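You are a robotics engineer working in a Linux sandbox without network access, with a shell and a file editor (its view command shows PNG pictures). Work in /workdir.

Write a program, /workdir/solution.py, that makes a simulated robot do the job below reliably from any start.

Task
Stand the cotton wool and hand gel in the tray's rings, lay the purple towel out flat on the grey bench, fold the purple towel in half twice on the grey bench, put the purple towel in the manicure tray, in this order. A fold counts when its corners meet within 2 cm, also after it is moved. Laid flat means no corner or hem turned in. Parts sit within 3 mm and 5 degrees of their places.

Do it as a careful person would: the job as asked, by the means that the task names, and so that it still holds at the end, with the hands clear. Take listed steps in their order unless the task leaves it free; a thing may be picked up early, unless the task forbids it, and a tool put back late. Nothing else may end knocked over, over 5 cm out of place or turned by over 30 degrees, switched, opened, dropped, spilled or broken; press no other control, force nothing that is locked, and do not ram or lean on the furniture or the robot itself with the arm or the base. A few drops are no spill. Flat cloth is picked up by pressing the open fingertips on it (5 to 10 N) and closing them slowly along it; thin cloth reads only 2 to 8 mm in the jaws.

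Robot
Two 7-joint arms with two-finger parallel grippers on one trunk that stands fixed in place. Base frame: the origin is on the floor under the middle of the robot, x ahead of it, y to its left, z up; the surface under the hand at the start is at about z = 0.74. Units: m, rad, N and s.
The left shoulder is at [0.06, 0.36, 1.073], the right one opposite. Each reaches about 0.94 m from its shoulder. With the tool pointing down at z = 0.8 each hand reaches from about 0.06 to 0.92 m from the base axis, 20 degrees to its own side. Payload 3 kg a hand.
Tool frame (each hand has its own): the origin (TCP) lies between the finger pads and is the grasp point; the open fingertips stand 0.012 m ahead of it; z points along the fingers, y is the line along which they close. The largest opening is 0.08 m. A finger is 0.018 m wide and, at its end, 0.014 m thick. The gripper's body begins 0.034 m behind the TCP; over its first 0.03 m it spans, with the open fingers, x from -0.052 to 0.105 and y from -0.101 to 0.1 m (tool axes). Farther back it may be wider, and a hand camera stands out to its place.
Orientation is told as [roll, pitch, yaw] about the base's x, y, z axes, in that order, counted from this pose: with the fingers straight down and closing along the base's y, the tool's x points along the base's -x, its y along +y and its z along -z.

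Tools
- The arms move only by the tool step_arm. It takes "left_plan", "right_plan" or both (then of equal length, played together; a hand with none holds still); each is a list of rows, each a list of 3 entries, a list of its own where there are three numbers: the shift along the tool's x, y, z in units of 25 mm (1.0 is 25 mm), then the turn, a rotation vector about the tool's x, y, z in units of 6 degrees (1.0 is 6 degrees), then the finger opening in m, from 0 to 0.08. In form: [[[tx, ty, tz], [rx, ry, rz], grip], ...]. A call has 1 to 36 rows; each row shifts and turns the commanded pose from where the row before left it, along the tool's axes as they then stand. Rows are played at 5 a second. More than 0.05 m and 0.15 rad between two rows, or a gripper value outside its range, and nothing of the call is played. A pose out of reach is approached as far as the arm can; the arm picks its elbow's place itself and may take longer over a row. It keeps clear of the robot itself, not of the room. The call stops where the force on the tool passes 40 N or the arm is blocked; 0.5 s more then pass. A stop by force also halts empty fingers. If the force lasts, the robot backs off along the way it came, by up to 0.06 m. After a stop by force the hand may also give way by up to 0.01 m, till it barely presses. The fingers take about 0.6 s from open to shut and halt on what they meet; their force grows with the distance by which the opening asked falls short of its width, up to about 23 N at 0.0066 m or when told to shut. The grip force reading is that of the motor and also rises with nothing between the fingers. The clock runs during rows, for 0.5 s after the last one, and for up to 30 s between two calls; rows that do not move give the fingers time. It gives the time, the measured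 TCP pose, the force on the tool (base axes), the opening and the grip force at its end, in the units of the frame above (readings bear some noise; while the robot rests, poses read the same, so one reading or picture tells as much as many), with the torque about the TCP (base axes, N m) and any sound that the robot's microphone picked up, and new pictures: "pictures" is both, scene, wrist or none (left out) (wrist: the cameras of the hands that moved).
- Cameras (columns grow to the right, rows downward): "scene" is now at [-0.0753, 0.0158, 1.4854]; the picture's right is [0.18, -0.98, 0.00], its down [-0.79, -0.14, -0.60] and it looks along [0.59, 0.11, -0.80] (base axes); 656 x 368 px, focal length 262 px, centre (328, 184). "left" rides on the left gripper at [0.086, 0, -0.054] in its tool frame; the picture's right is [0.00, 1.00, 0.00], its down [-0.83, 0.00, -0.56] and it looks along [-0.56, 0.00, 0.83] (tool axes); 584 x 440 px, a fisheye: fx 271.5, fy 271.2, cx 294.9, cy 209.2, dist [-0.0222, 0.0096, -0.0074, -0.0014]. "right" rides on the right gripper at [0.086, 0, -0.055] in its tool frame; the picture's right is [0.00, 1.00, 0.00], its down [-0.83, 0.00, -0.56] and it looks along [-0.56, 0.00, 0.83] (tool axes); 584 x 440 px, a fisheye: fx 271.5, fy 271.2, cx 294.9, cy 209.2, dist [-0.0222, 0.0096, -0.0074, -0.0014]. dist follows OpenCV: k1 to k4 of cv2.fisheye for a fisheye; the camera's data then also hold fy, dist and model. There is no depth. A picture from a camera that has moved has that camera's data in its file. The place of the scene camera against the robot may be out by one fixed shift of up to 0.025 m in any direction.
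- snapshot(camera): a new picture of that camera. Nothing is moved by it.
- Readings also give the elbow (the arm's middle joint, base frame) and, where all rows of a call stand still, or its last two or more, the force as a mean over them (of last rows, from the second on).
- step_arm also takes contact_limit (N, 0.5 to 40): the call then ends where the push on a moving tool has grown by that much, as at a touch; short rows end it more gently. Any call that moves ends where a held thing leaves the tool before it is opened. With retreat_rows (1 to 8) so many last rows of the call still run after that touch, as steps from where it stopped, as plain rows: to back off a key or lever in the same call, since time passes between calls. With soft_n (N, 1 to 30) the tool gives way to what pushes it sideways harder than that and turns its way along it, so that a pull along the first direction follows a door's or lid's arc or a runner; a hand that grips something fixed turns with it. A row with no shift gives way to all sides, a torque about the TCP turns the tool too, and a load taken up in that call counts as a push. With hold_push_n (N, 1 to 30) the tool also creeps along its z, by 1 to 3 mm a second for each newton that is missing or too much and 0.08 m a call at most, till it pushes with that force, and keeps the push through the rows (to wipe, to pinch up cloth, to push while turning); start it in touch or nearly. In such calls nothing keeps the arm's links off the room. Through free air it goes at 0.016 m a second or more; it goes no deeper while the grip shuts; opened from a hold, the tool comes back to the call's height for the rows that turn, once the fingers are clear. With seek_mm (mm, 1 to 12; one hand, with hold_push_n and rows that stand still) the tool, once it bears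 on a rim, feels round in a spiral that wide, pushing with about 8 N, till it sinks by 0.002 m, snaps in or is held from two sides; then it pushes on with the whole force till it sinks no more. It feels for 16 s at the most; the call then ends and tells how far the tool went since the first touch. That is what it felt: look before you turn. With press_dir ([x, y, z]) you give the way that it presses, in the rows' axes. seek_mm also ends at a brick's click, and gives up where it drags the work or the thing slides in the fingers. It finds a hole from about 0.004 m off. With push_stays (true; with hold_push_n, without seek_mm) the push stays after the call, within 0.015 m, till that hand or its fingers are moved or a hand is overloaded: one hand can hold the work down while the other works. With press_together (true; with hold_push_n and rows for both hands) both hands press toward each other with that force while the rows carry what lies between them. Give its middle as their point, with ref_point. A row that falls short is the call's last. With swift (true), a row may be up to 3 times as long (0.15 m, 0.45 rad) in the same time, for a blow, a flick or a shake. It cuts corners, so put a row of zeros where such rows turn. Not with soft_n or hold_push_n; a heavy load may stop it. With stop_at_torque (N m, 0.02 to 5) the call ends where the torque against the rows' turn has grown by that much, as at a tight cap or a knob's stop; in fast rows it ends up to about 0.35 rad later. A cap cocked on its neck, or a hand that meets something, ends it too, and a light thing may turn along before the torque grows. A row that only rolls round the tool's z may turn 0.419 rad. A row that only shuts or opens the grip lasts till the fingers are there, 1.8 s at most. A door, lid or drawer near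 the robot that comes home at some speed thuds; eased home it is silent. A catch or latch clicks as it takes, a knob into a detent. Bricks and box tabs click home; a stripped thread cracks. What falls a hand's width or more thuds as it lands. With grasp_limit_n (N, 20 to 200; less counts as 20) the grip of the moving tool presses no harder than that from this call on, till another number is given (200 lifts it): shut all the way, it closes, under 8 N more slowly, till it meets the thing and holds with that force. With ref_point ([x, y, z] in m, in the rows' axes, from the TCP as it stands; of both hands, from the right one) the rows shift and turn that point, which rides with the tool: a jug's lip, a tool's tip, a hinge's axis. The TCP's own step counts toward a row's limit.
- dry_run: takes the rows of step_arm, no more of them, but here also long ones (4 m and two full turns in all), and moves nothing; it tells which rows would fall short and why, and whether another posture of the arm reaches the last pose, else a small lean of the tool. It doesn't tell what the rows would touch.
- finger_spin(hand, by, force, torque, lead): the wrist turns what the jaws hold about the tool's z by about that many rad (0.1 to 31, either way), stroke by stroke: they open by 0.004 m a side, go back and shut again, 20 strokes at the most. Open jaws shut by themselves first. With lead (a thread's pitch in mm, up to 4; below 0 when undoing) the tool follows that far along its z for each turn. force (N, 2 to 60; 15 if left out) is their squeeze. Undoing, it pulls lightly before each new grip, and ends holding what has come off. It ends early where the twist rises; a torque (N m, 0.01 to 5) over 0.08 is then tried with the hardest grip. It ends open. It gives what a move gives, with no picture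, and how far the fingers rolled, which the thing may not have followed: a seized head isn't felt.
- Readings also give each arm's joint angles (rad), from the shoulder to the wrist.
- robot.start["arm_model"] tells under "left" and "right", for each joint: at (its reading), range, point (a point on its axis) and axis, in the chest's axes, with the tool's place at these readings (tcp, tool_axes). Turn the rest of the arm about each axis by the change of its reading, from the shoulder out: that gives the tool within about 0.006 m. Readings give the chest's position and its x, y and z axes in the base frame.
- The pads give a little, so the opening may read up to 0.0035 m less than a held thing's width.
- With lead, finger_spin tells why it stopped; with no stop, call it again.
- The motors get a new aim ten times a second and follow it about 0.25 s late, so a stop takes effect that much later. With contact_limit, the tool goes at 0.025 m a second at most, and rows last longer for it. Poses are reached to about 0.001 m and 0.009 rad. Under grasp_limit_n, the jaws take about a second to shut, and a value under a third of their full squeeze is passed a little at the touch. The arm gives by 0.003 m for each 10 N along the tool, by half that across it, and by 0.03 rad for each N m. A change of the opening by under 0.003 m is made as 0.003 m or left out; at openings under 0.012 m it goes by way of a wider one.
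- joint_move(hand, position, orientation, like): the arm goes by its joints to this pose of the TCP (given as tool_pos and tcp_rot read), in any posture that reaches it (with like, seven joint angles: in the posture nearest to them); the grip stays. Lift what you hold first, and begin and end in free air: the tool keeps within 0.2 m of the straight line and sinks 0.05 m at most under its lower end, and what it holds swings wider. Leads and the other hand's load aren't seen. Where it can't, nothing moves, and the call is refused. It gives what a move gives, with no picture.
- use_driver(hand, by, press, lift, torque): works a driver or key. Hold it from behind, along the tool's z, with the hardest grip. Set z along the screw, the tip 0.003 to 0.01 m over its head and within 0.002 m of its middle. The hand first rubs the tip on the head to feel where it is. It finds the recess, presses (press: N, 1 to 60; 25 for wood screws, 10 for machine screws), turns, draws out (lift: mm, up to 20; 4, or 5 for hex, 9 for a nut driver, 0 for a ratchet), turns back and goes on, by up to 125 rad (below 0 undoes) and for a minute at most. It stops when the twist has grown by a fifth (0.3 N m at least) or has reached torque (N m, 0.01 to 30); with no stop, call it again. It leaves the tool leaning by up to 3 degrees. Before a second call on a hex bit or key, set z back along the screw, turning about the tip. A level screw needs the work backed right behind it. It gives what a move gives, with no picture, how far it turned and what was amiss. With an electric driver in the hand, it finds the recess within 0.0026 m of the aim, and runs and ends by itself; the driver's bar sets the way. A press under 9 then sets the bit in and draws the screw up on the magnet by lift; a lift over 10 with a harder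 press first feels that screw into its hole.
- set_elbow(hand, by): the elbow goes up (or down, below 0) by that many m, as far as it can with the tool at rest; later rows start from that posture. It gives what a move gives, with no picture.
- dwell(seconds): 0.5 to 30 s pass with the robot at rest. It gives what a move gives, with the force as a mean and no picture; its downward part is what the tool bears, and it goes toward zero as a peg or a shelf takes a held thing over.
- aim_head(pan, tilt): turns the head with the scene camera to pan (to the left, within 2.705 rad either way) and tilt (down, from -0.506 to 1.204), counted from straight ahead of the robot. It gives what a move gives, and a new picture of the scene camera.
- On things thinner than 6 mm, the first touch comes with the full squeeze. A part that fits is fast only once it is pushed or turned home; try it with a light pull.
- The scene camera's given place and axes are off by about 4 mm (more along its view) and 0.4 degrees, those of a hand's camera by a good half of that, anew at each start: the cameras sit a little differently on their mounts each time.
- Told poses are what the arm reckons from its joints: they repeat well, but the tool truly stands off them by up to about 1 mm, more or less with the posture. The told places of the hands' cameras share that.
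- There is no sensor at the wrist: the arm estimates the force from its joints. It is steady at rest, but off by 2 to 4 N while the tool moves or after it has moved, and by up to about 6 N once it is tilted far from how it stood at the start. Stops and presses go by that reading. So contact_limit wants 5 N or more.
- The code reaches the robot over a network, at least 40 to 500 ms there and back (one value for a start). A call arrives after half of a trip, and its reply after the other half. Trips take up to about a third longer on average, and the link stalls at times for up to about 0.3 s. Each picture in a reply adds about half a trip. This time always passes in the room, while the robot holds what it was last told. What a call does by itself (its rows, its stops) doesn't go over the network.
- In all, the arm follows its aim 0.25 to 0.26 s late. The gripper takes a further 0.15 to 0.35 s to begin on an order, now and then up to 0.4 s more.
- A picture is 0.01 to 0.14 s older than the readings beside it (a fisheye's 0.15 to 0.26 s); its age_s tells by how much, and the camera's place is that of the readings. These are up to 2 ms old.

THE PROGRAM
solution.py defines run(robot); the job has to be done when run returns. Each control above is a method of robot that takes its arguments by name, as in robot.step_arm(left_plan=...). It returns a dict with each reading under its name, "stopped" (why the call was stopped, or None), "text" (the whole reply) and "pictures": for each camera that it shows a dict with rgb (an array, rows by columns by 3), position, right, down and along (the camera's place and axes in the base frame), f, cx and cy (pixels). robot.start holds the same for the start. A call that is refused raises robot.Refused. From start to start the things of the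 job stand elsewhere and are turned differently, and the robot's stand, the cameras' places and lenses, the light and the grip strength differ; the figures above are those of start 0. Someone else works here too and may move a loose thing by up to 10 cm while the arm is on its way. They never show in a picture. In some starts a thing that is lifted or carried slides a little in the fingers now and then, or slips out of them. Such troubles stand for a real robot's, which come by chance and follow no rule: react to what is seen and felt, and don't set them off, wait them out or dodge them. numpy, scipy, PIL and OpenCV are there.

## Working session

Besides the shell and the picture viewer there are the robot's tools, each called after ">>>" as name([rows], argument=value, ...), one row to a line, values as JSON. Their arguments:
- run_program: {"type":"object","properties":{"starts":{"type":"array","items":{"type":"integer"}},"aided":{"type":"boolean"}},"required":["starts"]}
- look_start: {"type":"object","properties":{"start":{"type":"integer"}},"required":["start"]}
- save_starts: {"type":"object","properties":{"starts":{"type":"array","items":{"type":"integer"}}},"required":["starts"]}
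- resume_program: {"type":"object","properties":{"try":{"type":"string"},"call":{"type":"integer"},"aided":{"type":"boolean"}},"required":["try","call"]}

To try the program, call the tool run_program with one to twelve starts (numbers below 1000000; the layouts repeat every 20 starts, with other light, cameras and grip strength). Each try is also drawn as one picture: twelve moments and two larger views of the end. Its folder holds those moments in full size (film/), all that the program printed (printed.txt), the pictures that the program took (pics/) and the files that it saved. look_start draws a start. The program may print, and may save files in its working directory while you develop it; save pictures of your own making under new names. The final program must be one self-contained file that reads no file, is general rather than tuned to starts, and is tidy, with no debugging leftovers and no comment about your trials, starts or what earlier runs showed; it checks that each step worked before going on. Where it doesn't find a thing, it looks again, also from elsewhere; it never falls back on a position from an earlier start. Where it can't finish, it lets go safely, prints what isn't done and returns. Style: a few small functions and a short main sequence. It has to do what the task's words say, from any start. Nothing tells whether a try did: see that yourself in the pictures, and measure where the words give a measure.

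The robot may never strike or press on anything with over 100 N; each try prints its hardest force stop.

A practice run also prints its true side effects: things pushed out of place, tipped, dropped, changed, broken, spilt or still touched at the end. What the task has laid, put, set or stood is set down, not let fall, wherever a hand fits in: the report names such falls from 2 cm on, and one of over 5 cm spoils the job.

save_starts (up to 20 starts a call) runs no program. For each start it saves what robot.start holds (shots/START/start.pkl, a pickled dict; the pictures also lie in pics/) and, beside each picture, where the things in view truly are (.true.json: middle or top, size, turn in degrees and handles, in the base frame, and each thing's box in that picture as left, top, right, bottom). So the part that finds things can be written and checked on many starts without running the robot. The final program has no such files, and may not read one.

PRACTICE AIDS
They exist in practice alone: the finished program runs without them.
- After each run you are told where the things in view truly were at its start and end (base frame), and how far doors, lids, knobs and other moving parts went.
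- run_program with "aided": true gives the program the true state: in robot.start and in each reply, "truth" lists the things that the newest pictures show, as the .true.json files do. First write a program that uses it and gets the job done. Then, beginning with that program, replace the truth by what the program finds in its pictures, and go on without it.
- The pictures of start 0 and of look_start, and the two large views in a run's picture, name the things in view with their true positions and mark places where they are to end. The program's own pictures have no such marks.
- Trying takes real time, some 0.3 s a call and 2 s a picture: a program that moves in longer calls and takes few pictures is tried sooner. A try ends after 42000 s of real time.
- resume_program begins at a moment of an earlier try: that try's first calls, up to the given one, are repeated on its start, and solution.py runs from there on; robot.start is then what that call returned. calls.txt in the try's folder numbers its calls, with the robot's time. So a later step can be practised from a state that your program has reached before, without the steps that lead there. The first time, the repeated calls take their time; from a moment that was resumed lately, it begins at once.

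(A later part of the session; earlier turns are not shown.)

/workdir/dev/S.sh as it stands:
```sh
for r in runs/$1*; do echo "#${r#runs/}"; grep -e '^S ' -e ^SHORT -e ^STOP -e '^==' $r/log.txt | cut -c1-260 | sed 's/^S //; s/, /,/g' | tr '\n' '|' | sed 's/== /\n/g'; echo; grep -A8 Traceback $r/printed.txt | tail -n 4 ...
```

```bash
cd /workdir; cat > dev/S2.sh <<'E'
sh dev/S.sh $1 | sed 's/pinch F[^|]*|flat 1.0[^|]*|//; s/(1 is at the shoulder)//; s/hand out of reach,approached as far as the arm can//; s/the commanded pose is now the measured one//; s/(the readings are from after the *//' | grep -v '^$' | cut -c1-${2:-600}
E
sh dev/S2.sh 019
```

```text
#019_start101
fold1|pinch F [6,5] o [3.9,4.5] dt 4.0|fold1 far [1,-14] near [7,16] y -67|
fold2|(0.036,0,0.055,0.825,0.0)|F 10 5 o 7.3 z 37 3|o 7.0 drag [1,-4] tilt 0.00|brushed a 5 12 2 c -14 -2 -9 z 3 9 12 28 MAX 14|
transfer|size 249 141|staged a 5 12 2 c -14 -1 -9 z 3 9 12 27 MAX 14|F 2 miss [-3,-1] deg -1 size 254 139|pinch F [2] o [13.0] dt 4.4|pinched a 5 10 -6 c -14 -1 -9 z 3 9 14 29 MAX 17|mid a -16 -14 -28 c -9 5 -2 z 5 10 14 25 MAX 28|in a -30 -29 -43 c -6 8 4 z 8 14 17 31 MAX 43|FINAL a -31 -30 -43 c -6 8 4 z 8 14 17 31 MAX 43|at [17,1] deg 0 size 221 144 tray [0,0]|
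#019_start103
fold1|pinch F [4,3] o [4.1,4.2] dt 5.6|fold1 far [-1,14] near [-2,16] y -55|
fold2|(0.036,0.5,0.055,0.825,0.4)|F 2 4 o 9.0 z 43 4|o 8.8 drag [-6,-3] tilt 0.51|brushed a -1 -4 -17 c 14 8 -1 z 7 11 19 23 MAX 21|
transfer|size 254 144|staged a -2 -4 -16 c 14 7 -1 z 7 12 19 23 MAX 21|F 4 miss [0,4] deg -3 size 259 151|pinch F [4] o [13.7] dt 4.3|pinched a -4 -8 -23 c 14 7 -3 z 7 13 19 24 MAX 26|mid a -12 -21 -38 c 17 10 4 z 7 14 18 22 MAX 38|in a -25 -34 -51 c 15 8 1 z 10 18 22 28 MAX 51|FINAL a -26 -34 -52 c 14 7 1 z 10 18 22 28 MAX 52|at [12,-3] deg 2 size 222 149 tray [0,0]|
#019_start104
fold1|pinch F [7,6] o [4.1,4.3] dt 4.9|fold1 far [0,13] near [-1,19] y -53|
fold2|(0.044,0,0.07,0.825,0.0)|F 1 10 o 8.4 z 25 6|o 7.9 drag [-6,-1] tilt 0.00|brushed a 1 6 -13 c 14 17 5 z 3 3 15 26 MAX 22|
transfer|size 250 146|staged a 0 5 -14 c 14 16 4 z 3 3 16 26 MAX 22|F 3 miss [-2,0] deg -1 size 252 147|pinch F [6] o [15.6] dt 4.2|pinched a 0 4 -18 c 14 16 4 z 3 3 16 25 MAX 24|mid a -2 3 -15 c 15 17 6 z 3 3 15 22 MAX 20|in a -8 -5 -24 c 14 17 7 z 7 7 19 30 MAX 24|FINAL a -9 -6 -25 c 15 17 7 z 7 7 19 30 MAX 25|at [-14,-3] deg -2 size 221 155 tray [0,0]|
#019_start108
fold1|pinch F [7,2] o [4.1,4.1] dt 6.3|fold1 far [1,7] near [2,13] y -60|
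fold2|(0.044,0.5,0.07,0.825,0.4)|F 2 11 o 8.5 z 33 8|o 7.5 drag [-3,0] tilt 0.50|brushed a 2 -6 -22 c 8 5 -1 z 4 16 19 27 MAX 25|
transfer|size 233 145|staged a 2 -7 -21 c 8 4 -3 z 4 16 19 27 MAX 25|F 5 miss [-2,1] deg -4 size 233 145|pinch F [5] o [14.6] dt 5.0|pinched a 2 -7 -23 c 7 3 -4 z 4 16 19 27 MAX 26|mid a 1 -9 -23 c 8 4 -3 z 5 16 18 22 MAX 25|in a -1 -11 -27 c 7 1 -3 z 10 20 22 31 MAX 27|FINAL a -1 -11 -27 c 7 1 -3 z 10 20 22 31 MAX 27|at [-13,1] deg -1 size 229 148 tray [0,0]|
#019_start110
fold1|pinch F [4,3] o [4.3,4.8] dt 6.8|fold1 far [-3,10] near [-2,13] y -61|
fold2|(0.036,0.5,0.055,0.84,0.0)|F 2 2 o 10.3 z 42 3|o 9.4 drag [-5,-3] tilt 0.50|brushed a -1 3 -13 c 10 5 1 z 7 11 20 29 MAX 16|
transfer|size 248 140|staged a -2 3 -12 c 9 5 -1 z 7 11 20 30 MAX 16|F 6 miss [0,3] deg -2 size 255 141|pinch F [5] o [16.8] dt 5.6|pinched a -2 2 -14 c 9 6 1 z 6 11 19 29 MAX 16|mid a -1 3 -9 c 9 6 2 z 5 9 17 23 MAX 12|in a 1 2 -13 c 9 7 7 z 10 15 23 32 MAX 15|FINAL a 0 2 -13 c 9 7 6 z 10 15 23 32 MAX 15|at [-5,4] deg 2 size 228 143 tray [0,0]|
#019_start115
fold1|pinch F [6,4] o [4.2,4.5] dt 6.8|fold1 far [-15,10] near [-11,-28] y -60|
fold2|(0.044,0.5,0.055,0.84,0.4)|F 2 4 o 8.7 z 15 9|o 7.8 drag [-6,-4] tilt 0.50|brushed a -15 -6 -32 c 9 -17 17 z 3 11 25 16 MAX 42|
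transfer|size 247 156|staged a -14 -3 -32 c 10 -17 17 z 3 10 23 15 MAX 44|F 4 miss [1,4] deg -4 size 247 160|pinch F [2] o [12.3] dt 4.1|pinched a -15 -5 -39 c 9 -17 16 z 3 10 24 15 MAX 46|mid a -11 7 -58 c -13 -10 -14 z 3 8 15 8 MAX 65|in a -46 -98 -173 c 10 99 115 z 19 7 7 8 MAX 207|FINAL a -45 -97 -170 c 12 105 119 z 17 7 7 7 MAX 207|at [25,-7] deg -16 size 245 169 tray [0,0]|
#019_start116
fold1|pinch F [5,6] o [7.8,4.3] dt 8.6|fold1 far [-2,12] near [-1,12] y -56|
fold2|(0.036,0,0.055,0.812,0.4)|F 10 5 o 9.7 z 39 19|o 9.2 drag [-3,0] tilt 0.01|brushed a 0 6 -8 c 11 4 0 z 3 10 22 23 MAX 14|
transfer|size 259 144|staged a -1 5 -9 c 11 4 -1 z 3 11 22 23 MAX 14|F 6 miss [-2,2] deg -2 size 262 148|pinch F [6] o [15.9] dt 4.3|pinched a -2 4 -12 c 12 5 0 z 3 11 22 22 MAX 16|mid a -1 1 -15 c 11 4 1 z 3 12 22 22 MAX 17|in a -2 -2 -17 c 11 5 4 z 7 16 25 26 MAX 17|FINAL a -2 -2 -17 c 11 5 4 z 7 16 25 26 MAX 17|at [-8,1] deg 1 size 222 147 tray [0,0]|
#019_start118
fold1|pinch F [3,4] o [4.3,4.7] dt 5.7|fold1 far [5,-5] near [4,20] y -58|
fold2|(0.044,0,0.07,0.84,0.4)|F 2 7 o 9.5 z 32 3|o 8.8 drag [0,0] tilt 0.00|brushed a 5 5 -9 c -5 5 -10 z 3 14 19 31 MAX 20|
transfer|size 250 143|staged a 6 6 -8 c -5 6 -10 z 3 14 19 30 MAX 20|F 3 miss [1,0] deg -3 size 252 144|STOP stopped in row 4 (left hand): the held thing left the tool; |pinch F [5] o [13.9] dt 4.3|pinched a 6 5 -11 c -5 6 -10 z 3 14 19 31 MAX 22|mid a 4 0 -11 c -4 4 -10 z 3 14 18 25 MAX 18|in a -15 -19 -35 c 1 11 0 z 7 19 22 34 MAX 35|FINAL a -16 -20 -36 c 1 10 -1 z 7 19 22 34 MAX 36|at [-1,3] deg 2 size 213 152 tray [0,0]|
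```

```bash
cd /workdir && ls -la . dev runs | head -120
```

```text
.:
total 52
drwxr-xr-x  7 agent agent  4096 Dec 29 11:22 .
drwxr-xr-x 22 root  root   4096 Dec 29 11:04 ..
drwxr-xr-x  2 agent agent  4096 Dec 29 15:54 dev
drwxr-xr-x  2 agent agent  4096 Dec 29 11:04 pics
drwxr-xr-x 65 agent agent  4096 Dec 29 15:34 runs
drwxr-xr-x 22 agent agent  4096 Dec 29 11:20 shots
-rw-r--r--  1 agent agent 20620 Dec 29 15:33 solution.py
drwxr-xr-x  3 agent agent  4096 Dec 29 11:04 start0

dev:
total 9492
drwxr-xr-x 2 agent agent    4096 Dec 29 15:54 .
drwxr-xr-x 7 agent agent    4096 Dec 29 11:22 ..
-rw-r--r-- 1 agent agent     227 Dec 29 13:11 S.sh
-rw-r--r-- 1 agent agent     262 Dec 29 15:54 S2.sh
-rw-r--r-- 1 agent agent    4383 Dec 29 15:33 base.py
-rw-r--r-- 1 agent agent    4392 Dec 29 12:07 cloth1.py
-rw-r--r-- 1 agent agent    8206 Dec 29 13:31 cloth2.py
-rw-r--r-- 1 agent agent    7357 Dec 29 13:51 cloth3.py
-rw-r--r-- 1 agent agent   10613 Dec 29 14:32 cloth4.py
-rw-r--r-- 1 agent agent    6408 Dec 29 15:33 cloth5.py
-rw-r--r-- 1 agent agent     554 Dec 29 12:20 crop.py
-rw-r--r-- 1 agent agent     887 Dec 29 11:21 e1.py
-rw-r--r-- 1 agent agent     542 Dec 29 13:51 e10.py
-rw-r--r-- 1 agent agent     960 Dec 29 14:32 e11.py
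-rw-r--r-- 1 agent agent    1808 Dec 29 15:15 e12.py
-rw-r--r-- 1 agent agent    1057 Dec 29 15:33 e13.py
-rw-r--r-- 1 agent agent     960 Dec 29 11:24 e2.py
-rw-r--r-- 1 agent agent    1046 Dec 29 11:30 e3.py
-rw-r--r-- 1 agent agent    2273 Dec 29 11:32 e4.py
-rw-r--r-- 1 agent agent    1343 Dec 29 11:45 e5.py
-rw-r--r-- 1 agent agent    1164 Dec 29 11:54 e6.py
-rw-r--r-- 1 agent agent     543 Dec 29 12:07 e7.py
-rw-r--r-- 1 agent agent     507 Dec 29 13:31 e8.py
-rw-r--r-- 1 agent agent    1087 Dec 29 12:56 e9.py
-rw-r--r-- 1 agent agent    1517 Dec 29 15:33 fake.py
-rw-r--r-- 1 agent agent     461 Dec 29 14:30 lay.py
-rw-r--r-- 1 agent agent    4653 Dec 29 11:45 lib0.py
-rw-r--r-- 1 agent agent    5206 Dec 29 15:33 lib1.py
-rw-r--r-- 1 agent agent 2151337 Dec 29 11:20 m0.png
-rw-r--r-- 1 agent agent 2068870 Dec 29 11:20 m1.png
-rw-r--r-- 1 agent agent 2086779 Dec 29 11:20 m2.png
-rw-r--r-- 1 agent agent  658500 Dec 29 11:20 m3.png
-rw-r--r-- 1 agent agent     670 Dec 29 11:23 mont.py
-rw-r--r-- 1 agent agent    1133 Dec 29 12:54 sh.py
-rw-r--r-- 1 agent agent     568 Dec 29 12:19 shots.py
-rw-r--r-- 1 agent agent     930 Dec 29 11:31 t1.py
-rw-r--r-- 1 agent agent     595 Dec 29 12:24 t2.py
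-rw-r--r-- 1 agent agent 1775080 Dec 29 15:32 v.png
-rw-r--r-- 1 agent agent  771607 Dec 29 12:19 v2.png
-rw-r--r-- 1 agent agent    5011 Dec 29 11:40 vis0.py
-rw-r--r-- 1 agent agent    3105 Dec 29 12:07 vis1.py

runs:
total 260
drwxr-xr-x 65 agent agent 4096 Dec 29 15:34 .
drwxr-xr-x  7 agent agent 4096 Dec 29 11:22 ..
drwxr-xr-x  4 agent agent 4096 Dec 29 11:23 002_start0
drwxr-xr-x  4 agent agent 4096 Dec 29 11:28 003_start1
drwxr-xr-x  4 agent agent 4096 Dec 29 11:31 004_start22
drwxr-xr-x  4 agent agent 4096 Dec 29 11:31 004_start23
drwxr-xr-x  4 agent agent 4096 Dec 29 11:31 004_start25
drwxr-xr-x  4 agent agent 4096 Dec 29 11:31 004_start26
drwxr-xr-x  4 agent agent 4096 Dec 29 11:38 005_start1
drwxr-xr-x  4 agent agent 4096 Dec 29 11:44 006_start1
drwxr-xr-x  4 agent agent 4096 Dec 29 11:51 007_start1
drwxr-xr-x  4 agent agent 4096 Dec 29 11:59 008_start0
drwxr-xr-x  4 agent agent 4096 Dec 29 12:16 009_start14
drwxr-xr-x  4 agent agent 4096 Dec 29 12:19 009_start2
drwxr-xr-x  4 agent agent 4096 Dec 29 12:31 010_start101
drwxr-xr-x  4 agent agent 4096 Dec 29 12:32 010_start102
drwxr-xr-x  4 agent agent 4096 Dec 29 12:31 010_start104
drwxr-xr-x  4 agent agent 4096 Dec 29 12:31 010_start105
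drwxr-xr-x  4 agent agent 4096 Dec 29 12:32 010_start107
drwxr-xr-x  4 agent agent 4096 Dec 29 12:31 010_start114
drwxr-xr-x  4 agent agent 4096 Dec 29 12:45 011_start102
drwxr-xr-x  4 agent agent 4096 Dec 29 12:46 011_start109
drwxr-xr-x  4 agent agent 4096 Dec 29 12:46 011_start114
drwxr-xr-x  4 agent agent 4096 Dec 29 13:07 012_start109
drwxr-xr-x  4 agent agent 4096 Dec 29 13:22 013_start100
drwxr-xr-x  4 agent agent 4096 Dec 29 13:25 013_start102
drwxr-xr-x  4 agent agent 4096 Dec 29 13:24 013_start103
drwxr-xr-x  4 agent agent 4096 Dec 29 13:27 013_start105
drwxr-xr-x  4 agent agent 4096 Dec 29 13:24 013_start108
drwxr-xr-x  4 agent agent 4096 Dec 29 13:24 013_start111
drwxr-xr-x  4 agent agent 4096 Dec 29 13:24 013_start114
drwxr-xr-x  4 agent agent 4096 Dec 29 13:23 013_start117
drwxr-xr-x  4 agent agent 4096 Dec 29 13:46 014_start101
drwxr-xr-x  4 agent agent 4096 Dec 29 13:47 014_start103
drwxr-xr-x  4 agent agent 4096 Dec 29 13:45 014_start104
drwxr-xr-x  4 agent agent 4096 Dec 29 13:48 014_start107
drwxr-xr-x  4 agent agent 4096 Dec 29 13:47 014_start110
drwxr-xr-x  4 agent agent 4096 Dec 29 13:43 014_start113
drwxr-xr-x  4 agent agent 4096 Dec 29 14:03 015_start101
drwxr-xr-x  4 agent agent 4096 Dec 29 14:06 015_start104
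drwxr-xr-x  4 agent agent 4096 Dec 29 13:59 015_start106
drwxr-xr-x  4 agent agent 4096 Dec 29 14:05 015_start109
drwxr-xr-x  4 agent agent 4096 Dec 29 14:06 015_start112
drwxr-xr-x  4 agent agent 4096 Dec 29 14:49 016_start101
drwxr-xr-x  4 agent agent 4096 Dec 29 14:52 016_start103
drwxr-xr-x  4 agent agent 4096 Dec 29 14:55 016_start104
drwxr-xr-x  4 agent agent 4096 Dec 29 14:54 016_start107
drwxr-xr-x  4 agent agent 4096 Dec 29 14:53 016_start108
drwxr-xr-x  4 agent agent 4096 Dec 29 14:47 016_start109
drwxr-xr-x  4 agent agent 4096 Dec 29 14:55 016_start110
drwxr-xr-x  4 agent agent 4096 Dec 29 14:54 016_start111
drwxr-xr-x  4 agent agent 4096 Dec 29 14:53 016_start112
drwxr-xr-x  4 agent agent 4096 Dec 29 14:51 016_start115
drwxr-xr-x  4 agent agent 4096 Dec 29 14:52 016_start116
drwxr-xr-x  4 agent agent 4096 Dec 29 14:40 016_start118
drwxr-xr-x  4 agent agent 4096 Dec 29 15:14 017_start104
drwxr-xr-x  4 agent agent 4096 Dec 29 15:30 018_start104
drwxr-xr-x  4 agent agent 4096 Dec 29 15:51 019_start101
drwxr-xr-x  4 agent agent 4096 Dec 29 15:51 019_start103
drwxr-xr-x  4 agent agent 4096 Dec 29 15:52 019_start104
drwxr-xr-x  4 agent agent 4096 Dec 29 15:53 019_start108
drwxr-xr-x  4 agent agent 4096 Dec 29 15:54 019_start110
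```

```bash
cd /workdir && cat dev/lib1.py dev/vis1.py dev/lay.py dev/base.py dev/cloth5.py dev/e13.py
```

```text
import pickle, time
import cv2
import numpy as np
from scipy.ndimage import gaussian_filter1d
from scipy.spatial.transform import Rotation as Rot

HANDS = ("left", "right")
SHOULDER = {"left": np.array([0.06, 0.36, 1.073]), "right": np.array([0.06, -0.36, 1.073])}
MID_YAW = {"left": np.radians(-50), "right": np.radians(75)}
DOWN = np.diag([-1.0, 1.0, -1.0])
BENCH = 0.74
TIP = 0.012

LOG = open("log.txt", "w")
def log(*a):
    print(*[np.round(x, 4).tolist() if isinstance(x, (np.ndarray, float)) else x for x in a], file=LOG); LOG.flush()

def unit(v): return np.asarray(v, float) / np.linalg.norm(v)
def cross(a, b): return a[..., 0] * b[..., 1] - a[..., 1] * b[..., 0]
def at(p, z): return np.array([p[0], p[1], z])
def axes(yaw=0.0, pitch=0.0, roll=0.0):
    return Rot.from_euler("xyz", [roll, pitch, yaw]).as_matrix() @ DOWN

def leaned(R, toward, angle):
    return Rot.from_rotvec(np.cross([0, 0, -1], at(unit(toward[:2]), 0)) * angle).as_matrix() @ R

def jaws_along(hand, v, lean=0.0, mid=None):
    mid = MID_YAW[hand] if mid is None else mid
    yaw = (np.arctan2(v[1], v[0]) - mid) % np.pi + mid - np.pi / 2
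    return leaned(axes(yaw), v, lean)

def stretch(hand, p, R):
    out = at(p - SHOULDER[hand], 0)
    out = unit(out - R[:, 2] * (out @ R[:, 2]))
    return np.linalg.norm(p - 0.207 * R[:, 2] - 0.088 * out - SHOULDER[hand])

def reachable(hand, p, R, toward=None, least=0.26):
    toward = p - SHOULDER[hand] if toward is None else toward
    options = [leaned(R, toward, s * a) for a in np.arange(0, 0.71, 0.025) for s in (1, -1)]
    miss = [max(0, least - stretch(hand, p, S), stretch(hand, p, S) - 0.705) for S in options]
    return options[int(np.argmin(miss))]

class Short(Exception): pass

class Arms:
    def __init__(self, robot):
        self.robot, self.now = robot, robot.start
        self.grip = {h: (0.0 if self.now[h + "_grip_force"] > 3 else min(0.08, round(self.now[h + "_opening"], 3))) for h in HANDS}
    def pos(self, h): return np.array(self.now[h + "_tool_pos"])
    def rot(self, h): return axes(*self.now[h + "_tcp_rot"][::-1])
    def rows(self, h, poses):
        p, R, out = self.pos(h), self.rot(h), []
        for q, S, g in poses:
            out.append([(R.T @ (q - p) / 0.025).tolist(), (Rot.from_matrix(R.T @ S).as_rotvec() / np.radians(6)).tolist(), float(g)])
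            p, R = q, S
        return out
    def play(self, paths, pictures=None, **kw):
        n = len(next(iter(paths.values())))
        for i in range(0, n, 36):
            part = {h: paths[h][i:i + 36] for h in paths}
            extra = dict(pictures=pictures) if pictures and i + 36 >= n else {}
            self.now = self.robot.step_arm(**{h + "_plan": self.rows(h, part[h]) for h in part}, **kw, **extra)
            for h in part: self.grip[h] = part[h][-1][2]
            if self.now["stopped"]:
                log("STOP", self.now["stopped"][:110]); break
            err = max(np.linalg.norm(self.pos(h) - part[h][-1][0]) for h in part)
            if err > 0.025:
                log("SHORT", err, [l[:200] for l in self.now["text"].split("\n") if "reach" in l or "short" in l or "clear" in l], [self.now[h + "_joint angles"] for h in part]); raise Short()
        return self.now
    def move(self, goals, speed=0.23, ease=1, rest=0, **kw):
        """goals: hand -> list of (p, R, grip)"""
        ways = {}
        for h, w in goals.items():
            way = [(self.pos(h), self.rot(h), self.grip[h])]
            for goal in (w if isinstance(w, list) else [w]):
                way.append(tuple(old if new is None else new for old, new in zip(way[-1], (*goal, None, None))))
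            ways[h] = [(np.array(p, float), R, g) for p, R, g in way]
        m = len(next(iter(ways.values()))) - 1
        legs = [max(max(np.linalg.norm(w[k + 1][0] - w[k][0]) / (speed / 5), Rot.from_matrix(w[k][1].T @ w[k + 1][1]).magnitude() / 0.135, 1e-3) for w in ways.values()) for k in range(m)]
        n = int(np.ceil(sum(legs)))
        run = np.cumsum(np.convolve(np.ones(n), np.ones(ease) / ease)) / n * sum(legs)
        paths = {h: [] for h in ways}
        for s in np.interp(run, np.r_[0, np.cumsum(legs)], np.arange(m + 1)):
            k = min(int(s - 1e-9), m - 1)
            for h, w in ways.items():
                (p, R, _), (q, S, g) = w[k], w[k + 1]
                paths[h].append((p + (q - p) * (s - k), R @ Rot.from_rotvec(Rot.from_matrix(R.T @ S).as_rotvec() * (s - k)).as_matrix(), g))
        return self.play({h: path + path[-1:] * rest for h, path in paths.items()}, **kw)
    def show(self, tag, hands=HANDS):
        n = self.now
        log(tag, "t=%.0f" % n["t"], *["%s %s Fz%.0f o%.1f J456%s" % (h[0], np.round(self.pos(h), 3).tolist(), n[h + "_wrist_force"][2], 1000 * n[h + "_opening"], np.round(n[h + "_joint angles"][3:6], 1).tolist()) for h in hands])

def truth(r, name, key=None):
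    for t in r.get("truth", []):
        if t["name"] == name and (key is None or key in t): return t

def tw(A, tag=""):
    t = truth(A.now, "purple towel")
    if t: log("   T", tag, " ".join("(%d %d %d)" % (c[0] * 1000, c[1] * 1000, c[2] * 1000 - 740) for c in t["own_corners"]), t["lies_open"], "top", round(t["top_z"] * 1000 - 740))
    return t

def project(cam, pts):
    d = np.asarray(pts, float) - cam["position"]
    x, y, z = d @ cam["right"], d @ cam["down"], d @ cam["along"]
    if "dist" in cam:
        r = np.hypot(x, y) + 1e-9
        th = np.arctan2(r, z)
        k = cam["dist"]
        s = th * (1 + k[0] * th**2 + k[1] * th**4 + k[2] * th**6 + k[3] * th**8) / r
        s = np.where(th < 1.2, s, 1e3)
    else:
        s = 1 / np.maximum(z, 1e-6)
    return np.stack([cam["cx"] + cam["f"] * x * s, cam["cy"] + cam.get("fy", cam["f"]) * y * s], -1)

def top_view(cam, centre, half, z, res=0.001):
    """rows: x decreasing downward, columns: y decreasing to the right"""
    n = int(round(half / res))
    g = (n - np.arange(2 * n + 1)) * res
    X, Y = np.meshgrid(centre[0] + g, centre[1] + g, indexing="ij")
    uv = project(cam, np.stack([X, Y, np.full_like(X, z)], -1)).astype(np.float32)
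    return cv2.remap(cam["rgb"], uv[..., 0], uv[..., 1], cv2.INTER_CUBIC)

def over(p, dist, yaw=0.0, pitch=0.0):
    R = axes(yaw, pitch)
    return (np.array([p[0], p[1], p[2] + dist]) - R @ np.array([0.086, 0, -0.054]), R)


def outline(cam, centre, z=0.745, half=0.35):
    im = top_view(cam, centre, half, z).astype(np.float32)
    im = cv2.GaussianBlur(im, (0, 0), 1.0) + 6
    bg, rg = np.log(im[..., 2] / im[..., 1]), np.log(im[..., 0] / im[..., 1])
    grey = (np.abs(bg) < 0.2) & (np.abs(rg) < 0.22) & (im[..., 1] > 50)
    bg -= np.median(bg[grey]); rg -= np.median(rg[grey])
    m = ((bg > 0.27) & (rg > 0.05)).astype(np.uint8)
    m = cv2.morphologyEx(m, cv2.MORPH_CLOSE, np.ones((3, 3)))
    cs, _ = cv2.findContours(m, cv2.RETR_EXTERNAL, cv2.CHAIN_APPROX_NONE)
    c = max(cs, key=cv2.contourArea)[:, 0, :].astype(float)
    n = int(round(half / 0.001))
    P = np.stack([centre[0] + (n - c[:, 1]) * 0.001, centre[1] + (n - c[:, 0]) * 0.001], -1)
    from scipy.ndimage import gaussian_filter1d
    P = gaussian_filter1d(P, 1.2, axis=0, mode="wrap")
    Q = np.vstack([P, P[:1]]); s = np.r_[0, np.cumsum(np.linalg.norm(np.diff(Q, axis=0), axis=1))]
    t = np.arange(0, s[-1], 0.001)
    P = np.stack([np.interp(t, s, Q[:, 0]), np.interp(t, s, Q[:, 1])], -1)
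    area = 0.5 * np.sum(P[:, 0] * np.roll(P[:, 1], -1) - P[:, 1] * np.roll(P[:, 0], -1))
    return (P if area > 0 else P[::-1]), abs(area)


def corners(P):
    n = len(P); a = P - np.roll(P, 15, 0); b = np.roll(P, -15, 0) - P
    turn = np.arctan2(cross(a, b), np.sum(a * b, 1))
    out = []
    for i in range(n):
        if turn[i] > 0.7 and turn[i] >= turn[np.arange(i - 15, i + 16) % n].max():
            L = []
            for sg in (-1, 1):
                seg = P[(i + sg * np.arange(5, 32)) % n]; m = seg.mean(0)
                _, sv, vt = np.linalg.svd(seg - m); d = vt[0] * np.sign(vt[0] @ (seg[-1] - seg[0]))
                L.append((m, d, sv[1] / np.sqrt(len(seg))))
            (m0, d0, e0), (m1, d1, e1) = L
            tip = m0 + d0 * cross(m1 - m0, d1) / cross(d0, d1)
            out.append(dict(i=i, p=tip, back=d0, fore=d1, angle=np.degrees(np.arccos(d0 @ d1)), blunt=np.linalg.norm(P - tip, axis=1).min(), bent=max(e0, e1)))
    return out

TRAYS = np.array([[0.489, 0.246], [0.558, 0.272], [0.559, 0.149], [0.504, 0.308], [0.477, 0.251], [0.454, 0.253], [0.557, 0.162], [0.534, 0.255], [0.497, 0.242], [0.438, 0.243], [0.464, 0.257], [0.438, 0.243], [0.466, 0.263], [0.433, 0.148], [0.492, 0.364], [0.491, 0.269], [0.485, 0.268], [0.476, 0.2], [0.509, 0.267], [0.481, 0.247]])
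def layout(A): return int(np.argmin(np.linalg.norm(TRAYS - truth(A.now, "manicure tray", "centre")["centre"][:2], axis=1)))
import os
X, Y = np.array([1.0, 0.0]), np.array([0.0, 1.0])
PARK = {"left": (np.array([0.47, 0.27, 0.95]), axes(-1.0)), "right": (np.array([0.48, -0.48, 1.0]), axes(1.2))}
SHOTS = []
RNG = np.random.default_rng(int.from_bytes(os.urandom(4), "little"))
def pick(name, *v):
    x = v[RNG.integers(len(v))]; log("S", name, x); return x

def K(A): return np.array(truth(A.now, "purple towel")["own_corners"])
def keep(A, tag):
    t = tw(A, tag); SHOTS.append((tag, A.now["pictures"], t)); pickle.dump(SHOTS, open("shots.pkl", "wb"))

def survey(A, c, dist=0.33):
    p, R = over(at(c, BENCH), dist, np.pi / 2, 0.4)
    r = A.move({"right": (p, R, 0.08), "left": PARK["left"]}, rest=1, pictures="wrist"); keep(A, "survey")
    P, area = outline(r["pictures"]["right"], c)
    return P, corners(P), K(A)[:, :2]

def pinch(A, G, z, w=0.04, depth=0.03, tilt=0.0, end=0.005, n=5, sweep=1.0):
    def pose(h, o, k=0):
        e, v, R = G[h]
        off = depth - (sweep * o + (1 - sweep) * w) / 2
        return at(e + v * off + np.array([-v[1], v[0]]) * 0.0005 * (k % 2) * (1 - sweep), z + (o / 2 + 0.014) * np.sin(tilt)), leaned(R, v, tilt)
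    goals = {}
    for h in G:
        p, R = pose(h, w); top = p + [0, 0, 0.06]
        goals[h] = [(top, reachable(h, top, R, least=0.245), w), (p + [0, 0, 0.02], R)]
    A.move(goals)
    A.move({h: pose(h, w) for h in G}, speed=0.05); t = A.now["t"]; F = [round(A.now[h + "_wrist_force"][2]) for h in G]
    paths = {h: [(*pose(h, o, k + 1), o if o > 0.0125 and o > end + 1e-6 else 0.0) for k, o in enumerate(np.linspace(w, end, n + 1)[1:])] for h in G}
    A.play({h: paths[h] + paths[h][-1:] * 2 for h in G})
    A.play({h: paths[h][-1:] for h in G}, pictures="wrist"); keep(A, "pinched")
    log("S pinch F", F, "o", [round(A.now[h + "_opening"] * 1000, 1) for h in G], "dt %.1f" % (A.now["t"] - t))

def flatten(A, C, k, y0):
    cl, cr = (min(C, key=lambda q: np.linalg.norm(q["p"] - k[i])) for i in (2, 3))
    G = {}
    for h, q, u, v in (("left", cl, cl["fore"], cl["back"]), ("right", cr, cr["back"], cr["fore"])):
        nrm = np.array([-u[1], u[0]]); nrm *= np.sign(nrm @ v)
        G[h] = (q["p"] + 0.016 * u, nrm, jaws_along(h, nrm))
    pinch(A, G, 0.7545)
    side = {"left": 0.121, "right": -0.121}
    def both(W, **kw):
        A.move({h: [(np.array([x, y0 + side[h], z]), reachable(h, np.array([x, y0 + side[h], z]), jaws_along(h, X), X)) for x, z in W] for h in HANDS}, **kw)
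    both([(0.44, 0.88), (0.38, 1.05), (0.27, 1.195)], speed=0.17, ease=5, rest=5); A.show("hang"); tw(A)
    both([(0.285, 1.175), (0.345, 1.135), (0.43, 1.08), (0.52, 1.0), (0.61, 0.88), (0.675, 0.79), (0.70, 0.77), (0.725, 0.765)], speed=0.15, ease=3); tw(A, "laid")
    A.move({h: (None, None, 0.035) for h in HANDS}); tw(A, "opened")
    both([(0.76, 0.766), (0.775, 0.79), (0.72, 0.88)], speed=0.1, rest=1, pictures="wrist"); keep(A, "brushed")
    log("S flat", truth(A.now, "purple towel")["lies_open"], np.round(K(A)[:, 0] * 1000), np.round(K(A)[:, 2] * 1000 - 740))

def release(A, out, w):
    A.move({h: (None, None, w) for h in out}); tw(A, "opened")
    goals = {}
    for h in out:
        p = A.pos(h) + [0, 0, 0.03]; q = p + [0, 0, 0.09]
        goals[h] = [(p, reachable(h, p, A.rot(h))), (q, reachable(h, q, out[h]))]
    A.move(goals, speed=0.15, rest=1, pictures="wrist"); keep(A, "released")


def left_of(d): return np.array([-d[1], d[0]])
def rel(A, order, d, tag):
    k = (K(A)[order] - K(A)[order[0]]) * 1000
    m = max(np.linalg.norm(a[:2] - b[:2]) for a in k for b in k)
    log("S", tag, "a", *np.round(k[1:, :2] @ d).astype(int), "c", *np.round(-k[1:, :2] @ left_of(d)).astype(int), "z", *np.round(K(A)[order, 2] * 1000 - 740).astype(int), "MAX %d" % m)


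def view(A, h, c, dist=0.27, yaw=0.0, pitch=0.2, **others):
    R = axes(yaw, pitch)
    p = at(c, BENCH) - R @ (np.array([-0.56, 0, 0.83]) * dist + [0.086, 0, -0.054])
    r = A.move({h: (p, R, 0.08), **others}, rest=1, pictures="wrist"); keep(A, "survey")
    return r["pictures"][h]

def stack(cam, c, u):
    P, _ = outline(cam, c, 0.753, 0.25)
    _, _, ang = cv2.minAreaRect(P.astype(np.float32))
    u = max((np.array([np.cos(q), np.sin(q)]) for q in np.radians(ang) + np.arange(4) * np.pi / 2), key=lambda d: d @ u)
    v = left_of(u); mid = lambda s: (s.min() + s.max()) / 2
    return u * mid(P @ u) + v * mid(P @ v), u, np.ptp(P @ u), np.ptp(P @ v)
def fold1(A, ys, xs=0.51):
    k = K(A)[:, :2]; i = np.argsort(k[:, 0])
    near, far = sorted(i[:2], key=lambda j: -k[j, 1]), sorted(i[2:], key=lambda j: -k[j, 1])
    order = [far[0], far[1], near[1], near[0]]
    a, b = k[near].mean(0), k[far].mean(0)
    u = unit(b - a); v = left_of(u)
    w, inset, bias = 0.05, 0.025, 0.007
    P = {"left": a + inset * u - bias * v, "right": b - inset * u - bias * v}
    G = {h: (P[h], v, jaws_along(h, v, mid=m)) for h, m in zip(HANDS, (0, np.pi))}
    y0 = a[1]
    A.move({"left": [([P["left"][0] + 0.05, y0 + 0.16, 0.90], axes(-0.5)), (at(P["left"], 0.88), G["left"][2])], "right": [([P["right"][0], y0 - 0.12, 0.90], axes(2.4)), (at(P["right"], 0.88), G["right"][2])]})
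    pinch(A, G, 0.7545, w=w, depth=w / 2, sweep=0, n=6)
    half = np.linalg.norm(P["left"] - P["right"]) / 2
    E = {h: (np.array([xs + s * half, ys + 0.05]), axes(np.pi * (s > 0))) for h, s in (("left", -1), ("right", 1))}
    z0, zend = 0.88, 0.772
    D = 0.07 + 1.15 * (z0 - 0.03 - zend)
    A.move({h: [(at(A.pos(h), z0 + 0.025), R), (at(e - Y * (D + 0.02), z0 + 0.025), R)] for h, (e, R) in E.items()}, speed=0.15, ease=3, rest=4)
    W = [(D - 0.03, z0 - 0.012)] + list(zip(np.linspace(D - 0.07, 0, 5), np.linspace(z0 - 0.03, zend, 5)))
    A.move({h: [(at(e - Y * s, z), R) for s, z in W] for h, (e, R) in E.items()}, speed=0.12, ease=2)
    release(A, {h: E[h][1] for h in E}, 0.075)
    k = K(A)[order, :2] * 1000
    log("S fold1 far", np.round(k[1] - k[0]).astype(int) * [1, -1], "near", np.round(k[2] - k[3]).astype(int) * [1, -1], "y", round(k[0, 1] - ys * 1000))
    return order


def fold2(A, order, depth, tr, across, delta):
    k = K(A)[order, :2]
    b, a = k[:2].mean(0), k[2:].mean(0)
    u = unit(b - a); v = left_of(u)
    w, tg = depth + 0.008, 0.12
    g = a + v * across + u * depth
    R = axes(np.arctan2(u[1], u[0]) + np.pi / 2)
    A.move({"left": [([0.40, a[1] + 0.3, 0.95], axes(-0.5)), PARK["left"]], "right": [([0.62, a[1] - 0.1, 0.92], axes(2.0)), (at(g - u * w / 2, 0.83), R)]})
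    S = leaned(R, u, tg); jaw = at(u * np.cos(tg), np.sin(tg))
    tip = at(g, BENCH + 0.0005 + (depth + 0.014) * np.sin(tg))
    def closing(o): return tip - jaw * o / 2 - S[:, 2] * TIP, S
    p = closing(w)[0]
    A.move({"right": (p + [0, 0, 0.025], S, w)}); A.move({"right": (p, S)}, speed=0.05); F = round(A.now["right_wrist_force"][2])
    path = [(*closing(o), o if o > 0.0125 else 0.0) for o in np.linspace(w, 0.008, 8)[1:]]
    A.play({"right": path + path[-1:] * 2}, pictures="wrist"); keep(A, "pinched")
    log("S F", F, round(A.now["right_wrist_force"][2]), "o", round(A.now["right_opening"] * 1000, 1), "z", *np.round(K(A)[order, 2][2:] * 1000 - 740).astype(int))
    k0 = K(A)[order[0], :2]; b = K(A)[order[:2], :2].mean(0)
    T = b - u * (depth - delta) + v * across
    M, r = (g + T) / 2, np.linalg.norm(g - T) / 2
    d = unit(T - g)
    way = [(20, 0.95), (50, 0.87), (90, 0.88), (125, 0.94), (150, 0.98), (168, 1.0)]
    pts = [(at(M - d * r * f * np.cos(np.radians(q)), 0.765 + r * f * np.sin(np.radians(q))), leaned(R, u, np.interp(q, [20, 125], [tg, -tr]))) for q, f in way] + [(at(T, 0.778), leaned(R, u, -tr))]
    A.move({"right": [(p, reachable("right", p, S, X, 0.24)) for p, S in pts]}, speed=0.14, ease=2, pictures="wrist"); keep(A, "down")
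    log("S o", round(A.now["right_opening"] * 1000, 1), "drag", np.round((K(A)[order[0], :2] - k0) * 1000).astype(int), "tilt %.2f" % np.arccos(-A.rot("right")[2, 2]))
    p = A.pos("right"); U = at(u, 0)
    A.move({"right": (p + 0.012 * U, leaned(R, u, -min(tr, 0.1)), 0.04)}, speed=0.02, rest=1, pictures="wrist"); keep(A, "opened")
    pts = [p + 0.07 * U, p + 0.082 * U + [0, 0, 0.025], p + 0.02 * U + [0, 0, 0.12]]
    A.move({"right": [(q, reachable("right", q, R, X, 0.25)) for q in pts]}, speed=0.08, rest=1, pictures="wrist"); keep(A, "brushed"); rel(A, order, u, "brushed")
    return u

def transfer(A, order, comp, u, w, zc, tilt):
    c = K(A)[:, :2].mean(0) - 0.11 * u + 0.07 * left_of(u)
    c, u, ln, wd = stack(view(A, "left", c - 0.02 * u, pitch=0.0, right=PARK["right"]), c, u)
    e = c - u * ln / 2; log("S size %d %d" % (ln * 1000, wd * 1000))
    C = np.array(comp["top"][:2]); d = np.array([-np.sin(np.radians(comp["yaw"])), np.cos(np.radians(comp["yaw"]))]); d *= np.sign(d[0])
    S = C + d * (0.165 + 0.025)
    def P(e, u, z):
        p = at(e + 0.05 * u, z); return p, reachable("left", p, axes(np.arctan2(u[1], u[0])), u)
    A.move({"left": [P(e, u, 0.81)]}); A.move({"left": P(e, u, 0.767)}, speed=0.06); F = round(A.now["left_wrist_force"][2])
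    s = max(0.0, (S - e) @ d)
    A.move({"left": [P(e + d * s * 0.8, unit(u + d), 0.767), P(e + d * s + (S - e - d * s) * 0.3, d, 0.767), P(S, d, 0.767)]}, speed=0.1, ease=2)
    A.move({"left": P(S, d, 0.82)}, speed=0.1); rel(A, order, d, "staged")
    c, u, ln, wd = stack(view(A, "left", S + 0.05 * d, pitch=0.0), S + 0.11 * d, d); e = c - u * ln / 2
    log("S F", F, "miss", np.round((e - S) * 1000).astype(int), "deg %.0f" % np.degrees(cross(d, u)), "size %d %d" % (ln * 1000, wd * 1000))
    R = jaws_along("left", u, mid=0)
    pinch(A, {"left": (e + u * (0.014 + w / 2), u, R)}, 0.766, w=w, depth=w / 2, sweep=0, end=0.014, n=5); rel(A, order, d, "pinched")
    R = jaws_along("left", d, mid=0)
    def Q(s, z, t): p = at(C + d * s, z); return p, reachable("left", p, leaned(R, d, t), d, 0.25)
    s0 = (A.pos("left")[:2] - C) @ d
    A.move({"left": [Q(s0 - 0.01, 0.795, tilt / 2), Q(s0 - 0.035, zc, tilt), Q(0.10, zc, tilt)]}, speed=0.07, ease=2, pictures="wrist"); keep(A, "midway"); rel(A, order, d, "mid")
    A.move({"left": [Q(0.0, zc - 0.015, tilt), Q(-0.05, 0.79, 0.1), Q(-0.07, 0.783, 0), Q(-0.06, 0.776, 0)]}, speed=0.07, ease=2, pictures="wrist"); keep(A, "in"); rel(A, order, d, "in")
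    path = [(*Q(-0.06 - (o - 0.016) / 2, 0.776, 0), o) for o in np.linspace(0.016, w, 7)[1:]]
    A.play({"left": path + path[-1:] * 2})
    A.move({"left": [Q(-0.085, 0.81, 0), Q(-0.05, 0.90, 0)]}, speed=0.08, rest=1, pictures="wrist"); keep(A, "out"); rel(A, order, d, "FINAL")
    c, u, ln, wd = stack(view(A, "left", C + 0.03 * d), C, d)
    log("S at", np.round(np.array([(c - C) @ d, (c - C) @ left_of(d)]) * 1000).astype(int), "deg %.0f" % np.degrees(cross(d, u)), "size %d %d" % (ln * 1000, wd * 1000), "tray", np.round((np.array(truth(A.now, "manicure tray", "top")["top"][:2]) - C) * 1000).astype(int))

PAR = {1: (0.036, 0, 0.055, 0.825, 0.0), 3: (0.036, 0.5, 0.055, 0.825, 0.4), 4: (0.044, 0, 0.07, 0.825, 0.0), 8: (0.044, 0.5, 0.07, 0.825, 0.4),
       10: (0.036, 0.5, 0.055, 0.84, 0.0), 15: (0.044, 0.5, 0.055, 0.84, 0.4), 16: (0.036, 0, 0.055, 0.812, 0.4), 18: (0.044, 0, 0.07, 0.84, 0.4)}
def run(robot):
    A = Arms(robot); t0 = time.time(); lay = layout(A)
    c = np.array(tw(A)["centre"]); off = truth(A.now, "grey bench")["top"][1] + 0.31; y0 = off - 0.115
    comp = truth(A.now, "manicure tray", "top")
    try:
        P, C, k = survey(A, c + [-0.03, -0.04, 0], 0.28)
        flatten(A, C, k, y0)
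        if truth(A.now, "purple towel")["lies_open"] < 0.95: return
        log("== fold1")
        order = fold1(A, -0.06 + 0.6 * off); log("== fold2")
        if np.linalg.norm(K(A)[order[2]] - K(A)[order[3]]) > 0.05: return
        par = PAR[lay]; log("S", par)
        u = fold2(A, order, par[0], par[1], 0.045, -0.012); log("== transfer")
        transfer(A, order, comp, u, *par[2:])
    except Short: pass
    log("wall", time.time() - t0)
```

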